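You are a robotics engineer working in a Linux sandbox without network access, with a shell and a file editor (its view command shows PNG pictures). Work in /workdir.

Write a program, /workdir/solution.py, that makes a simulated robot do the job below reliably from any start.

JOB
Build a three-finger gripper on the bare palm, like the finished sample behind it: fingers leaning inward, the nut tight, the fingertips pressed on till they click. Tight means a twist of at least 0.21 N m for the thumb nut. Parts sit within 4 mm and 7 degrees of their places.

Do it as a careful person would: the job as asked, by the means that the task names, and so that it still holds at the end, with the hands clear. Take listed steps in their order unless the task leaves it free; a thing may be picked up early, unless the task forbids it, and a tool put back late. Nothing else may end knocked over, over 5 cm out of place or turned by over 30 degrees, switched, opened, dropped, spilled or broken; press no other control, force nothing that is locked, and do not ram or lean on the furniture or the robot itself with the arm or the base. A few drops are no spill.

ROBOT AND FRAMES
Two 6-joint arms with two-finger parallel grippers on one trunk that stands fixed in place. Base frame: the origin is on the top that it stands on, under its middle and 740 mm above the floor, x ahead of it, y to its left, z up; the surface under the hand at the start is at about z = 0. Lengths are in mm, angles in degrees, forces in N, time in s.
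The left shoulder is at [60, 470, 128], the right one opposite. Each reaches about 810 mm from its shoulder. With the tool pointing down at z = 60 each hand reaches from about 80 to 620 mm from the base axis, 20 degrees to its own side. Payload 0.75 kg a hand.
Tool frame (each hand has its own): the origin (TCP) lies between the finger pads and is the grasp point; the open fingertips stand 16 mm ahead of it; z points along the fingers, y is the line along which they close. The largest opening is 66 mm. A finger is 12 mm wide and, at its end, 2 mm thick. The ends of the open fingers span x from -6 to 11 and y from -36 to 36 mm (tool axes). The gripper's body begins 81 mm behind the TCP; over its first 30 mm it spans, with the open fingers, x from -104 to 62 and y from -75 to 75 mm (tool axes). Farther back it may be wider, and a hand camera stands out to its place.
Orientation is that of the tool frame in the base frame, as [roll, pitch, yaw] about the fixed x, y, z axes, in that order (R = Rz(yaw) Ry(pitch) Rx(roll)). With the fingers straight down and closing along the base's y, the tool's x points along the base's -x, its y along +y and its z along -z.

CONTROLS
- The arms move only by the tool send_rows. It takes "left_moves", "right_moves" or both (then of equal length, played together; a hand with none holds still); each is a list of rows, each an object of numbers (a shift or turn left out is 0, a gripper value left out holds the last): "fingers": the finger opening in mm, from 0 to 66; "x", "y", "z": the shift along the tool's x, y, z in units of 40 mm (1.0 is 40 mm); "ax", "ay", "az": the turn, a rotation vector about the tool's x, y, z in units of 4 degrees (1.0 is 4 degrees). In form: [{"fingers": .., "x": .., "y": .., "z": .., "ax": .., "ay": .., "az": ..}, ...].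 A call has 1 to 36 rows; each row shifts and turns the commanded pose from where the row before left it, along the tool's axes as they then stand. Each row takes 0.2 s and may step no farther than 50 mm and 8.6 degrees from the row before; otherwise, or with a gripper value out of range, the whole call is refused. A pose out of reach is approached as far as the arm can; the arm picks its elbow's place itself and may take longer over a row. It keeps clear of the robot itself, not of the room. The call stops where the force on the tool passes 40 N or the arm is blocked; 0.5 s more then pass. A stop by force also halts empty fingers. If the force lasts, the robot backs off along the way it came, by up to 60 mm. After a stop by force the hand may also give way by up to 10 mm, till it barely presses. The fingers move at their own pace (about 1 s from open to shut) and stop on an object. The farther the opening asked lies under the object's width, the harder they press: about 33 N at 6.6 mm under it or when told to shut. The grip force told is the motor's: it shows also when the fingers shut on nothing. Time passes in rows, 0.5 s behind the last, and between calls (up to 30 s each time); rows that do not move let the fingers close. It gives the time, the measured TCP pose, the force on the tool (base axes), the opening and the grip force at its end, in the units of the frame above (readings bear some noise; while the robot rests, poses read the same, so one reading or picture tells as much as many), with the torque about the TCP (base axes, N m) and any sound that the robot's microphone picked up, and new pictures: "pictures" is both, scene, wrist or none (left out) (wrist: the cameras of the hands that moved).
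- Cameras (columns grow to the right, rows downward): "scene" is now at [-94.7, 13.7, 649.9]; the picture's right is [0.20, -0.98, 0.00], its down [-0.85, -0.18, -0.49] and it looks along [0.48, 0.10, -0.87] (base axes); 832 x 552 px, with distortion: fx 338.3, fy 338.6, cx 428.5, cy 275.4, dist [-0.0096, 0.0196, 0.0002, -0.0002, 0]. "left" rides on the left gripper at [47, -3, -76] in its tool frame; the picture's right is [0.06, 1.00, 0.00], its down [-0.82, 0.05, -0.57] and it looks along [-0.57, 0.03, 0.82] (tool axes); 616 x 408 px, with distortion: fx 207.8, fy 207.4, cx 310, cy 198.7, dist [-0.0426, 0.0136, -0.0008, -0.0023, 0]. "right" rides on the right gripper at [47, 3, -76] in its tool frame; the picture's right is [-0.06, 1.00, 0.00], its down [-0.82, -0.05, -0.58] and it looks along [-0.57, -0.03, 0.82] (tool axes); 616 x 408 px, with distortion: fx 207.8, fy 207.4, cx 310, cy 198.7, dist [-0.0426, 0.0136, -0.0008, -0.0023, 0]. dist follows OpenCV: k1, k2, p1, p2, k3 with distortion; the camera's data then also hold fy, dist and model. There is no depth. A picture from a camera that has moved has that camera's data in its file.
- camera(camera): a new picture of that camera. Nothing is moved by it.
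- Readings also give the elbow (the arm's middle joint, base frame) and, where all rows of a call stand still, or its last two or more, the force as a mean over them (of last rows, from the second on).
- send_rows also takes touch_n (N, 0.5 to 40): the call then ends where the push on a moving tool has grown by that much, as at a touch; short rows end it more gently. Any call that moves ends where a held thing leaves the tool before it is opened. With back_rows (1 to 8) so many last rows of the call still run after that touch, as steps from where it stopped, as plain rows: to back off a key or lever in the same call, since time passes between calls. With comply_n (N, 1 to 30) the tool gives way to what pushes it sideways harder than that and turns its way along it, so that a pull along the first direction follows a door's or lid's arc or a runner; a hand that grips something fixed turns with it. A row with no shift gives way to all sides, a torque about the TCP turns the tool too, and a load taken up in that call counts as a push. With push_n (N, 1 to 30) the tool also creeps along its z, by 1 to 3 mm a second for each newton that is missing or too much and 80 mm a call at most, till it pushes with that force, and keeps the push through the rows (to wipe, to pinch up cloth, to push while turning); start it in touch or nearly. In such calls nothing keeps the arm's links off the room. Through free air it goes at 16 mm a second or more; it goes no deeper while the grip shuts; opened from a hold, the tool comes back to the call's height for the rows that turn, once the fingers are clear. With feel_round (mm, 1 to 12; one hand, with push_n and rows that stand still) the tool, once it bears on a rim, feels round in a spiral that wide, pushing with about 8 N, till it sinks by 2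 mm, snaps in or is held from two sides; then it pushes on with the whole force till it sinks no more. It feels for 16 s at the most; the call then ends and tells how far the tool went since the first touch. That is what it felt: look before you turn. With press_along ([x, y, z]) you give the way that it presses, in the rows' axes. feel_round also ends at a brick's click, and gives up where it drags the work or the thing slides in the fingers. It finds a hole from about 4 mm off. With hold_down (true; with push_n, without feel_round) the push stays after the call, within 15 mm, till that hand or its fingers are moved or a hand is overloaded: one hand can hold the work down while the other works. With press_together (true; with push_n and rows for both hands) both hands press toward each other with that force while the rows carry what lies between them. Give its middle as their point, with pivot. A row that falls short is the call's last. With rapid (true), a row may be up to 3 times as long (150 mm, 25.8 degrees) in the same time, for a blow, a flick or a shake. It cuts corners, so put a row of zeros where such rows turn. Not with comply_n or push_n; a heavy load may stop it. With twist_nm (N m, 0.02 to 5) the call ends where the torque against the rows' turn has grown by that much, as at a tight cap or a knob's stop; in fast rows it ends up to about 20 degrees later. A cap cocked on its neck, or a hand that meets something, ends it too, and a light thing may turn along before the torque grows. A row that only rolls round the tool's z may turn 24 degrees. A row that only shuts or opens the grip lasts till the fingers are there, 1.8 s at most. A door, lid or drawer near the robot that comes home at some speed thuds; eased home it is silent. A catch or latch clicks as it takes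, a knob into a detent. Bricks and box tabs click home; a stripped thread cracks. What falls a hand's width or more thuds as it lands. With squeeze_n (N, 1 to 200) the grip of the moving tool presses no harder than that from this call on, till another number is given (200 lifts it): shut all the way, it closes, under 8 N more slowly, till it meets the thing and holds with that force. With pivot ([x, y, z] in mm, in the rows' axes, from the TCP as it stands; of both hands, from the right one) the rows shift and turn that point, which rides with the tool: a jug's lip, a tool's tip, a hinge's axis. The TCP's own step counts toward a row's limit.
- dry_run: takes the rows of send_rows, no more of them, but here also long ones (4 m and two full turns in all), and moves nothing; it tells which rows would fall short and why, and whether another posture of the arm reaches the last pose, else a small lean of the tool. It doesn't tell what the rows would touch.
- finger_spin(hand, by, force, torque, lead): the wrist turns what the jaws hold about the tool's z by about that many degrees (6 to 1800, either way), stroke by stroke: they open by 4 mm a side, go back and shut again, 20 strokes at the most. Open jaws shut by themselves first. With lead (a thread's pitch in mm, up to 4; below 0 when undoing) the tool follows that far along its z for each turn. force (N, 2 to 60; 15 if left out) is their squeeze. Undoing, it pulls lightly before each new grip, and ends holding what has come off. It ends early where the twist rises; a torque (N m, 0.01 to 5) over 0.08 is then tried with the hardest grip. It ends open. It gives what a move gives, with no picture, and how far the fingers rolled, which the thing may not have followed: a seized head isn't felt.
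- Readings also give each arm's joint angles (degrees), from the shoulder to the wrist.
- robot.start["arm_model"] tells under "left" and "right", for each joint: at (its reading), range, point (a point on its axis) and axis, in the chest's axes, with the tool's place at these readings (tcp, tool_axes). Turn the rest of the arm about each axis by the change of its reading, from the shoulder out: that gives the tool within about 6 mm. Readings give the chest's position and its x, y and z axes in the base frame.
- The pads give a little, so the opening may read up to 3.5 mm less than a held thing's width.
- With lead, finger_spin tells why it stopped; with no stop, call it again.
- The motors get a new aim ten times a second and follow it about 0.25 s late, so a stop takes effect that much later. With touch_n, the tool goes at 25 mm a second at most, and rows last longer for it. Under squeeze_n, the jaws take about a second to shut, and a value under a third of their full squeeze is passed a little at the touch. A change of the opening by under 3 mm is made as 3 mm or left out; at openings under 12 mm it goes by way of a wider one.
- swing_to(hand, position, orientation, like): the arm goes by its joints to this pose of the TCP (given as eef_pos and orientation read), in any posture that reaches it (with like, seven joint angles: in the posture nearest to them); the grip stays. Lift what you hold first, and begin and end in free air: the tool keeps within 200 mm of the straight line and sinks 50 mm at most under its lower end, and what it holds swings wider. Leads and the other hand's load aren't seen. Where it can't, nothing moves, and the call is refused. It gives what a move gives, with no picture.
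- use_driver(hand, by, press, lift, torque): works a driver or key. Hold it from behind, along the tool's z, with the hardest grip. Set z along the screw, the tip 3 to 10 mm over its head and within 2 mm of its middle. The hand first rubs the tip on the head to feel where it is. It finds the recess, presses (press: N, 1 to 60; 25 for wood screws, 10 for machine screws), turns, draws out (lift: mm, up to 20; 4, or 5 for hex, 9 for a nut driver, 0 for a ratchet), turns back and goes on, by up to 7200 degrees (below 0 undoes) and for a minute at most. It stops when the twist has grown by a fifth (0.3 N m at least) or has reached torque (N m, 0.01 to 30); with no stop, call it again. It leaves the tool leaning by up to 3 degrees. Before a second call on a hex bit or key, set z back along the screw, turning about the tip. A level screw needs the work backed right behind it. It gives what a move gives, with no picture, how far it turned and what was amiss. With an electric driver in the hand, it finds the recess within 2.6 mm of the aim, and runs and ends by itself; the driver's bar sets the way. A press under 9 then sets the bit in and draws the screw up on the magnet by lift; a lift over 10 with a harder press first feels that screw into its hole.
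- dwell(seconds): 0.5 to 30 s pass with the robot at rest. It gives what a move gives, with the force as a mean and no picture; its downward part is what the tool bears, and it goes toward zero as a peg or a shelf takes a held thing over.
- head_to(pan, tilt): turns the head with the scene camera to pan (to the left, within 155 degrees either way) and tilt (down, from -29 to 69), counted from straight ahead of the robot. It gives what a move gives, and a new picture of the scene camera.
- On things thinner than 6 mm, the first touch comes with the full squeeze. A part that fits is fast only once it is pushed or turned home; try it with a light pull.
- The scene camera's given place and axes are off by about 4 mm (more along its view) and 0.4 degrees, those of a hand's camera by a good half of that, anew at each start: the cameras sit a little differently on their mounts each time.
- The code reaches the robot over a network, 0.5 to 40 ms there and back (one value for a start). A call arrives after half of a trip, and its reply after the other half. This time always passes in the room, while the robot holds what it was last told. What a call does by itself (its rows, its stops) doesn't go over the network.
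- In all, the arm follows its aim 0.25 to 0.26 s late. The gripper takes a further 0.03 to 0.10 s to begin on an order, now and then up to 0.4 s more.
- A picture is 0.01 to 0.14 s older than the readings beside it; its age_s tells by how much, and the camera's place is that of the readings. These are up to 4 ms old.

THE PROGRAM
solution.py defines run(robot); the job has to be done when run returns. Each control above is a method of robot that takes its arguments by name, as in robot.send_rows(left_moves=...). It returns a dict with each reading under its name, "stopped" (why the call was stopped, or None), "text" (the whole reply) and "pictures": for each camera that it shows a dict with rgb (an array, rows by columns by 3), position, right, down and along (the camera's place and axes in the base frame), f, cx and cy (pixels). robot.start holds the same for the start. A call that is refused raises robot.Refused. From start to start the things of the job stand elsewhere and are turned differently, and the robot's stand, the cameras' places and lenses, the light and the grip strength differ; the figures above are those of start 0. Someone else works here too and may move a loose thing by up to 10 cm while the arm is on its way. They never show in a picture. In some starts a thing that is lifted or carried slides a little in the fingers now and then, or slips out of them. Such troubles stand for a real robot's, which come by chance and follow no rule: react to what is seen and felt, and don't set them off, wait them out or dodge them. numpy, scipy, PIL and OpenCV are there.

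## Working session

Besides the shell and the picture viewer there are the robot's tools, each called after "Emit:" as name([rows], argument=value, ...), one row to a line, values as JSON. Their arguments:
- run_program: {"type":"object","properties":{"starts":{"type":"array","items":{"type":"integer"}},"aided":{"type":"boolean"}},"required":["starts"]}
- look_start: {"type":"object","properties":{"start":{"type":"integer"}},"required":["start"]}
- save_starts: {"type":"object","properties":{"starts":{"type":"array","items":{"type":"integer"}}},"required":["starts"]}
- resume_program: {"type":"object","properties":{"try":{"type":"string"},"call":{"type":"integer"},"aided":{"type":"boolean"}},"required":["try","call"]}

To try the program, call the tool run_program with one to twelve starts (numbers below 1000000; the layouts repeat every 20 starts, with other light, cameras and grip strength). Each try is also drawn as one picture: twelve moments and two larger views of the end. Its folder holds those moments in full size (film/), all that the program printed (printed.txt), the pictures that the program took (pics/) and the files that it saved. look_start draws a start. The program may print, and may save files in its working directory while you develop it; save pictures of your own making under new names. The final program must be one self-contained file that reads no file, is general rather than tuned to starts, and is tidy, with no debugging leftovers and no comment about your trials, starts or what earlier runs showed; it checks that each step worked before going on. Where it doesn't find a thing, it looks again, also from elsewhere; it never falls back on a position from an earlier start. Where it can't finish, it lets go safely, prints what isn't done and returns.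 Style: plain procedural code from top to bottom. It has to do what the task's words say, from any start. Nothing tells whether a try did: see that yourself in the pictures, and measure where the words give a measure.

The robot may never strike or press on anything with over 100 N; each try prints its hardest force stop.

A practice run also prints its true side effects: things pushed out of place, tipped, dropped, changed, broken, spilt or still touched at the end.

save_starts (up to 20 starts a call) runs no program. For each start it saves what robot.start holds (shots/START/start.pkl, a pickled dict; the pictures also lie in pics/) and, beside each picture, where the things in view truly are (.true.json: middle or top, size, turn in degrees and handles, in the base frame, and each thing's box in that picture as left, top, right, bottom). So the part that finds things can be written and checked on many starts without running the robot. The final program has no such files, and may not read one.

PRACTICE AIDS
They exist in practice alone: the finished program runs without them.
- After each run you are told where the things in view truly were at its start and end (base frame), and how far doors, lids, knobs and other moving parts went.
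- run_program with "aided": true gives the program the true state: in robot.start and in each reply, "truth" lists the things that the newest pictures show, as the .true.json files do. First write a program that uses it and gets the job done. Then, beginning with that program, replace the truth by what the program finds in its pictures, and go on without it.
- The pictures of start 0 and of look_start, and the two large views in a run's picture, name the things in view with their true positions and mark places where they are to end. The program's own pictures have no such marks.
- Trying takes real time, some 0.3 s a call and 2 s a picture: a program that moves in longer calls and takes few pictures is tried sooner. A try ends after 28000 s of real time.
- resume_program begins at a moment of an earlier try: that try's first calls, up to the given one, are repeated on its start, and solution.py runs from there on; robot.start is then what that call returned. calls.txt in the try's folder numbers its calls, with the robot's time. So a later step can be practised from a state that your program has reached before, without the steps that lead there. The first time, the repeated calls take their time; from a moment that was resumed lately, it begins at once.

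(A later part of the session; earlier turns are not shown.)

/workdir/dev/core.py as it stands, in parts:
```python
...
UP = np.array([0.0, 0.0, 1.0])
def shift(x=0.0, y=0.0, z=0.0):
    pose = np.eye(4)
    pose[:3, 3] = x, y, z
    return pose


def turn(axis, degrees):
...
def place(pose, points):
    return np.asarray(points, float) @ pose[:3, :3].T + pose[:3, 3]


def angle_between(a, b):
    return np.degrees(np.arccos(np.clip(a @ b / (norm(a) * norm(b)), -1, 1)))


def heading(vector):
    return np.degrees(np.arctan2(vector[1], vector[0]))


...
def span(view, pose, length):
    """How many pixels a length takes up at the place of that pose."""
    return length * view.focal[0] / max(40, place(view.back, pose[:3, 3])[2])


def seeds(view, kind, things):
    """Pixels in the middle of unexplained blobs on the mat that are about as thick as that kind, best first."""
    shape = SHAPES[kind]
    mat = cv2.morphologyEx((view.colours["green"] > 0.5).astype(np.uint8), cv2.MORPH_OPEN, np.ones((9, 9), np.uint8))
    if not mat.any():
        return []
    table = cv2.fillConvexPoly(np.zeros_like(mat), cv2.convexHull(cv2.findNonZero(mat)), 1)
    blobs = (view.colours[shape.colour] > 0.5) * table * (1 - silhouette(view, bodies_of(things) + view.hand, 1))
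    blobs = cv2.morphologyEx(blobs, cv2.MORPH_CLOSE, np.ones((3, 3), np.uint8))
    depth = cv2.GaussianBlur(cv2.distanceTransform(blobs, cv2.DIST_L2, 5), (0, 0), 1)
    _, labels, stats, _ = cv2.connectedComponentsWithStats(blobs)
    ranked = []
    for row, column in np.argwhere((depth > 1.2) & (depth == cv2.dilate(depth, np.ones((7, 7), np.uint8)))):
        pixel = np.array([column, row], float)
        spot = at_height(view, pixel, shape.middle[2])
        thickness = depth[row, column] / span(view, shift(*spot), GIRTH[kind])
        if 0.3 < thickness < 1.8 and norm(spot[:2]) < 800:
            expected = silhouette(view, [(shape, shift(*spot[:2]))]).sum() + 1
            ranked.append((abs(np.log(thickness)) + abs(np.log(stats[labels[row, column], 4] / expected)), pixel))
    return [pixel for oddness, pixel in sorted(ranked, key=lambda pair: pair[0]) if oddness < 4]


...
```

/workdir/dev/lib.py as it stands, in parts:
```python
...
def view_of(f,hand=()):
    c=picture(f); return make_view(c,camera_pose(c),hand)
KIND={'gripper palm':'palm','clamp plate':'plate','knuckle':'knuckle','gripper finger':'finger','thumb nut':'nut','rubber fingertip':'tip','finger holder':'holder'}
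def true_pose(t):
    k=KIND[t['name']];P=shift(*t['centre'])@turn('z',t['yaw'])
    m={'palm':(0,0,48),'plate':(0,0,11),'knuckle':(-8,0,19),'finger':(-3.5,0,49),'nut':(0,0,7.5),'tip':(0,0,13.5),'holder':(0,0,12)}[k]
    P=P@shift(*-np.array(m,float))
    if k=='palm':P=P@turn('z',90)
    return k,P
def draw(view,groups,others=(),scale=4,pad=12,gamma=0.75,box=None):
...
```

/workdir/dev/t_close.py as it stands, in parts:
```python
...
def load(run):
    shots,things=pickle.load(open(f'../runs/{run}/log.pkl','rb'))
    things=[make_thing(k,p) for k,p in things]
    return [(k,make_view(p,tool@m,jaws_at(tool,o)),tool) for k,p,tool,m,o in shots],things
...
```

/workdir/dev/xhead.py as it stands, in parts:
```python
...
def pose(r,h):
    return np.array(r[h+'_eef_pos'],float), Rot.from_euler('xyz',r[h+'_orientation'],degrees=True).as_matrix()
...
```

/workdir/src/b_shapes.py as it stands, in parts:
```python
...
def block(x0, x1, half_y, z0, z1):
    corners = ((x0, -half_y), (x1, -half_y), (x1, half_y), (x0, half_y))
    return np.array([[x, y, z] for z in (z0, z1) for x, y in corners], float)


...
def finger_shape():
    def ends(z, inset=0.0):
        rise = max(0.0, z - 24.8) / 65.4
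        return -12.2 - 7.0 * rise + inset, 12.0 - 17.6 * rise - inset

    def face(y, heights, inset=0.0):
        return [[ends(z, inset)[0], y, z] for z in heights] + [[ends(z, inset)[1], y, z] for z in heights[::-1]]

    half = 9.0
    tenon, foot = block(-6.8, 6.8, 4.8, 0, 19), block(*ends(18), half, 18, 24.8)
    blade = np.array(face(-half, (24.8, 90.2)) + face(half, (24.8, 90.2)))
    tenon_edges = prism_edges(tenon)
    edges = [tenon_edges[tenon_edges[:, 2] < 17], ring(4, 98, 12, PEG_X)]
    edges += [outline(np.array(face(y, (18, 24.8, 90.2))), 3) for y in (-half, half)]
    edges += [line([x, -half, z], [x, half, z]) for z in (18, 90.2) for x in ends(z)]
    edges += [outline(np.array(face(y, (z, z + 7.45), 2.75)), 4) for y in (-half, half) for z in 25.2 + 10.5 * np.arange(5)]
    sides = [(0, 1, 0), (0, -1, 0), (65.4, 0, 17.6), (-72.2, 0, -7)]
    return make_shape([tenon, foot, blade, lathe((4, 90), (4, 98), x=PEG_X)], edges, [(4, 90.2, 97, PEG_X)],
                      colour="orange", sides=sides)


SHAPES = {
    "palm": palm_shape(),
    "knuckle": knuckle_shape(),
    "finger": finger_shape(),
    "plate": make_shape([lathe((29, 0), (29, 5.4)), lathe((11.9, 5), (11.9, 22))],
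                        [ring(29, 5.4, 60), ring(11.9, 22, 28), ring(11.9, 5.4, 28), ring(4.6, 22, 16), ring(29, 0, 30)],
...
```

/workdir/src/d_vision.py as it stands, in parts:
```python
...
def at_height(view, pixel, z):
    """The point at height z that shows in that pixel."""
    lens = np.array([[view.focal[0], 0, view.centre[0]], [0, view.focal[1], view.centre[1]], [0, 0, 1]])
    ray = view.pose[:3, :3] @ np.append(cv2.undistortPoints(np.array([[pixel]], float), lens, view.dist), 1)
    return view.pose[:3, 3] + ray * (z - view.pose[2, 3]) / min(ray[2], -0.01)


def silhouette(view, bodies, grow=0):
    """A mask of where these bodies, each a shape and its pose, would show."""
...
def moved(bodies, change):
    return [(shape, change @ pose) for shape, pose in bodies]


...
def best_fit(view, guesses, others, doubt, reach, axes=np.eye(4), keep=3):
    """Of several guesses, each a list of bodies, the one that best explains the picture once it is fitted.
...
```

```bash
cd /workdir && python3 - <<'EOF'
import re
p='src/b_shapes.py'; s=open(p).read()
s=s.replace("return -12.2 - 7.0 * rise + inset, 12.0 - 17.6 * rise - inset","return -12.2 - 6.7 * rise + inset, 12.2 - 17.3 * rise - inset")
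s=s.replace("block(-6.8, 6.8, 4.8, 0, 19)","block(-6.7, 6.7, 4.5, 0, 19)")
s=s.replace("(z, z + 7.45), 2.75)), 4) for y in (-half, half) for z in 25.2 + 10.5 * np.arange(5)]","(z, z + 7.45), 2.8)), 4) for y in (-half, half) for z in 25.4 + 10.55 * np.arange(5)]")
s=s.replace("(65.4, 0, 17.6), (-72.2, 0, -7)","(65.4, 0, 17.3), (-72.2, 0, -6.7)")
open(p,'w').write(s)
p='src/c_arm.py'; s=open(p).read()
s=s.rstrip()+"\n"
open(p,'w').write(s)
p='src/d_vision.py'; s=open(p).read()
s="\n\n"+s.strip()+"\n"
open(p,'w').write(s)
EOF
cat > src/e_search.py <<'EOF'


# ---------------------------------------------------------------- finding things

WANTED = {"stand": 1, "palm": 1, "plate": 1, "knuckle": 3, "nut": 1, "holder": 1, "finger": 3, "tip": 3}
# Half the thickness of each kind's blob, and the share of its outline that its colour fills from afar.
GIRTH = {"stand": 35, "palm": 62, "plate": 26, "knuckle": 13, "nut": 13, "holder": 24, "finger": 10, "tip": 9}
FILL = {"stand": 0.35, "palm": 0.8, "plate": 0.85, "knuckle": 0.72, "nut": 0.72, "holder": 0.75, "finger": 0.7, "tip": 0.5}
SLOTS = [shift(x, 0, 6) for x in (-55, 0, 55)]


def make_thing(kind, pose, on=None):
    """A thing in the cell; it is on the table, or on the thing that carries it."""
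    return Record(kind=kind, shape=SHAPES[kind], pose=pose, on=on)


def bodies_of(things):
    return [(thing.shape, thing.pose) for thing in things]


def without(things, some):
    return [thing for thing in things if not any(thing is other for other in some)]


def middle_of(thing):
    return place(thing.pose, thing.shape.middle)


def poses_behind(view, pixel, kind):
    """The ways in which a thing of that kind could rest on the table so that its middle shows in the pixel."""
    shape, poses = SHAPES[kind], []
    for rest in shape.rests[kind == "finger":]:
        spot = at_height(view, pixel, place(rest, shape.middle)[2])
        upright = abs(rest[2, 2]) > 0.99
        yaws = np.arange(0, shape.period or 1, 10 if shape.radius > 60 else 20) if upright else np.arange(0, 360, 20)
        poses += [shift(*spot[:2]) @ turn("z", yaw) @ rest for yaw in yaws]
    return poses


def span(view, pose, length):
    """How many pixels a length takes up at the place of that pose."""
    return length * view.focal[0] / max(40, place(view.back, pose[:3, 3])[2])


def seeds(view, kind, things):
    """Pixels in the middle of unexplained blobs on the mat that are about as thick as that kind, best first."""
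    shape = SHAPES[kind]
    mat = cv2.morphologyEx((view.colours["green"] > 0.5).astype(np.uint8), cv2.MORPH_OPEN, np.ones((9, 9), np.uint8))
    if not mat.any():
        return []
    table = cv2.fillConvexPoly(np.zeros_like(mat), cv2.convexHull(cv2.findNonZero(mat)), 1)
    blobs = (view.colours[shape.colour] > 0.5) * table * (1 - silhouette(view, bodies_of(things) + view.hand, 1))
    blobs = cv2.morphologyEx(blobs, cv2.MORPH_CLOSE, np.ones((3, 3), np.uint8))
    depth = cv2.GaussianBlur(cv2.distanceTransform(blobs, cv2.DIST_L2, 5), (0, 0), 1)
    _, labels, stats, _ = cv2.connectedComponentsWithStats(blobs)
    ranked = []
    for row, column in np.argwhere((depth > 1.2) & (depth == cv2.dilate(depth, np.ones((7, 7), np.uint8)))):
        pixel = np.array([column, row], float)
        spot = at_height(view, pixel, shape.middle[2])
        thickness = depth[row, column] / span(view, shift(*spot), GIRTH[kind])
        if 0.3 < thickness < 1.8 and norm(spot[:2]) < 800:
            expected = silhouette(view, [(shape, shift(*spot[:2]))]).sum() + 1
            ranked.append((abs(np.log(thickness)) + abs(np.log(stats[labels[row, column], 4] / expected)), pixel))
    return [pixel for oddness, pixel in sorted(ranked, key=lambda pair: pair[0]) if oddness < 4]


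def search(view, kind, things, count):
    """Up to that many things of a kind that show on the table, besides the things already known."""
    shape, found, tried = SHAPES[kind], [], np.zeros(view.size[::-1], np.uint8)
    for pixel in seeds(view, kind, things)[:4 * count + 6]:
        if tried[int(pixel[1]), int(pixel[0])] or sum(thing.belief > 1.65 for thing in found) >= count:
            continue
        known, poses = things + found, poses_behind(view, pixel, kind)
        reach = min(50, 4 + int(span(view, poses[0], shape.radius / 2)))
        fit = best_fit(view, [[(shape, pose)] for pose in poses], bodies_of(known), (15, 15, 0.5, 0.3, 0.3, 12), reach, keep=5)
        belief = min(1, fit.cover / FILL[kind]) - fit.spill + fit.share
        if fit.cover > 0.6 * FILL[kind] and fit.spill < 0.4 and belief > 1.2:
            found.append(make_thing(kind, fit.pose))
            found[-1].belief = belief
            tried |= silhouette(view, bodies_of(found[-1:]), 1)
    return sorted(found, key=lambda thing: -thing.belief)[:count]


def fingers_in(view, holder, things):
    """The fingers that stand in the holder's slots. A slot is judged by the part of a finger that no other hides."""
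    shape, others = SHAPES["finger"], bodies_of(things)
    rows = [[(shape, holder.pose @ slot @ turn("z", way)) for slot in SLOTS] for way in (0, 180)]
    fit = best_fit(view, rows, others, (2, 2, 1, 0.3, 0.3, 2), 3)
    row = moved(min(rows, key=lambda row: angle_between(row[0][1][:3, 0], fit.pose[:3, 0])), fit.change)
    found = []
    for number, body in enumerate(row):
        own = silhouette(view, [body]) > silhouette(view, row[:number] + row[number + 1:] + view.hand, 1)
        own &= silhouette(view, bodies_of([holder])) == 0 if (own > silhouette(view, bodies_of([holder]))).sum() > 30 else True
        own = own if own.sum() > 15 else silhouette(view, [body]) > 0
        if own.any() and view.colours["orange"][own].mean() > 0.4:
            found.append(make_thing("finger", body[1], holder))
    return found
EOF
cat > dev/t_scene.py <<'EOF'
from lib import *
def fixed(): return [make_thing('mast',np.eye(4))]+[make_thing('base',shift(60,y,0)) for y in (470,-470)]
def test(f,tr,verbose=False):
    v=view_of(f);things=fixed();t0=time.time();out=[]
    truth=[true_pose(t)+(t['tilt'],) for t in tr if t['name'] in KIND]
    for k,n in WANTED.items():
        new=[]
        if k=='finger':
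            for h in [t for t in things if t.kind=='holder']: new+=fingers_in(v,h,things)
        if len(new)<n: new+=search(v,k,things+new,n-len(new))
        things+=new
        if k=='stand' and new: things.append(make_thing('sample',new[0].pose))
        s=''
        for t in new:
            c=[(norm((p[:3,3]-t.pose[:3,3])[:2]),p) for kk,p,_ in truth if kk==k]
            e=''
            if c:
                d,p=min(c,key=lambda x:x[0]);per=t.shape.period
                y=(heading(t.pose[:2,0])-heading(p[:2,0])+per/2)%per-per/2 if per else 0
                bad=d>20 or abs(y)>12 or t.pose[2,2]<.99
                e='%s%.0f/%.0f/%.0f'%('!!' if bad else '',d,y,angle_between(t.pose[:3,2],UP))
            if verbose or '!!' in e: s+=' %s'%e
        if len(new)<n: s+=' MISSING %d'%(n-len(new))
        if s: out.append(k+s)
    print(f,'%.1fs'%(time.time()-t0),' | '.join(out),flush=True)
    return v,things
if __name__=='__main__':
    for s in sys.argv[1:]:
        if s.isdigit(): v,things=test(f'../shots/{s}/pics/000_scene.png',json.load(open(f'../shots/{s}/pics/000_scene.true.json'))['things'])
        else: v,things=test(s,json.load(open(f'../shots/{int(s.split("start")[1].split("/")[0])%20}/pics/000_scene.true.json'))['things'])
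    cv2.imwrite('/tmp/a.png',draw(v,[bodies_of([t]) for t in things if len(t.shape.edges)],scale=3))
EOF
export OMP_NUM_THREADS=1 OPENBLAS_NUM_THREADS=1; cat dev/core.sh; dev/core.sh; cd dev; (python3 t_scene.py 0 1 2 3 4 5 6 7 8 9 ../runs/010_start15/pics/004_scene.png > /tmp/o1 &  python3 t_scene.py 10 11 12 13 14 15 16 17 18 19 ../runs/010_start19/pics/004_scene.png ../runs/010_start3/pics/004_scene.png > /tmp/o2; wait); cat /tmp/o1 /tmp/o2
```

```text
#!/bin/bash
cat /workdir/src/[a-y]_*.py > /workdir/dev/core.py
../shots/0/pics/000_scene.png 3.4s 
../shots/1/pics/000_scene.png 3.4s 
../shots/2/pics/000_scene.png 4.2s stand MISSING 1
../shots/3/pics/000_scene.png 5.0s 
../shots/4/pics/000_scene.png 5.8s 
../shots/5/pics/000_scene.png 3.8s stand MISSING 1
../shots/6/pics/000_scene.png 4.1s finger !!55/-0/90
../shots/7/pics/000_scene.png 4.0s 
../shots/8/pics/000_scene.png 4.5s 
../shots/9/pics/000_scene.png 4.8s 
../runs/010_start15/pics/004_scene.png 2.8s 
../shots/10/pics/000_scene.png 5.4s stand MISSING 1 | tip !!397/0/0
../shots/11/pics/000_scene.png 4.0s 
../shots/12/pics/000_scene.png 3.3s 
../shots/13/pics/000_scene.png 4.6s stand MISSING 1
../shots/14/pics/000_scene.png 3.6s 
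../shots/15/pics/000_scene.png 3.7s 
../shots/16/pics/000_scene.png 3.3s 
../shots/17/pics/000_scene.png 4.2s stand MISSING 1
../shots/18/pics/000_scene.png 3.2s stand MISSING 1
../shots/19/pics/000_scene.png 4.0s 
../runs/010_start19/pics/004_scene.png 4.2s 
../runs/010_start3/pics/004_scene.png 5.6s 
```

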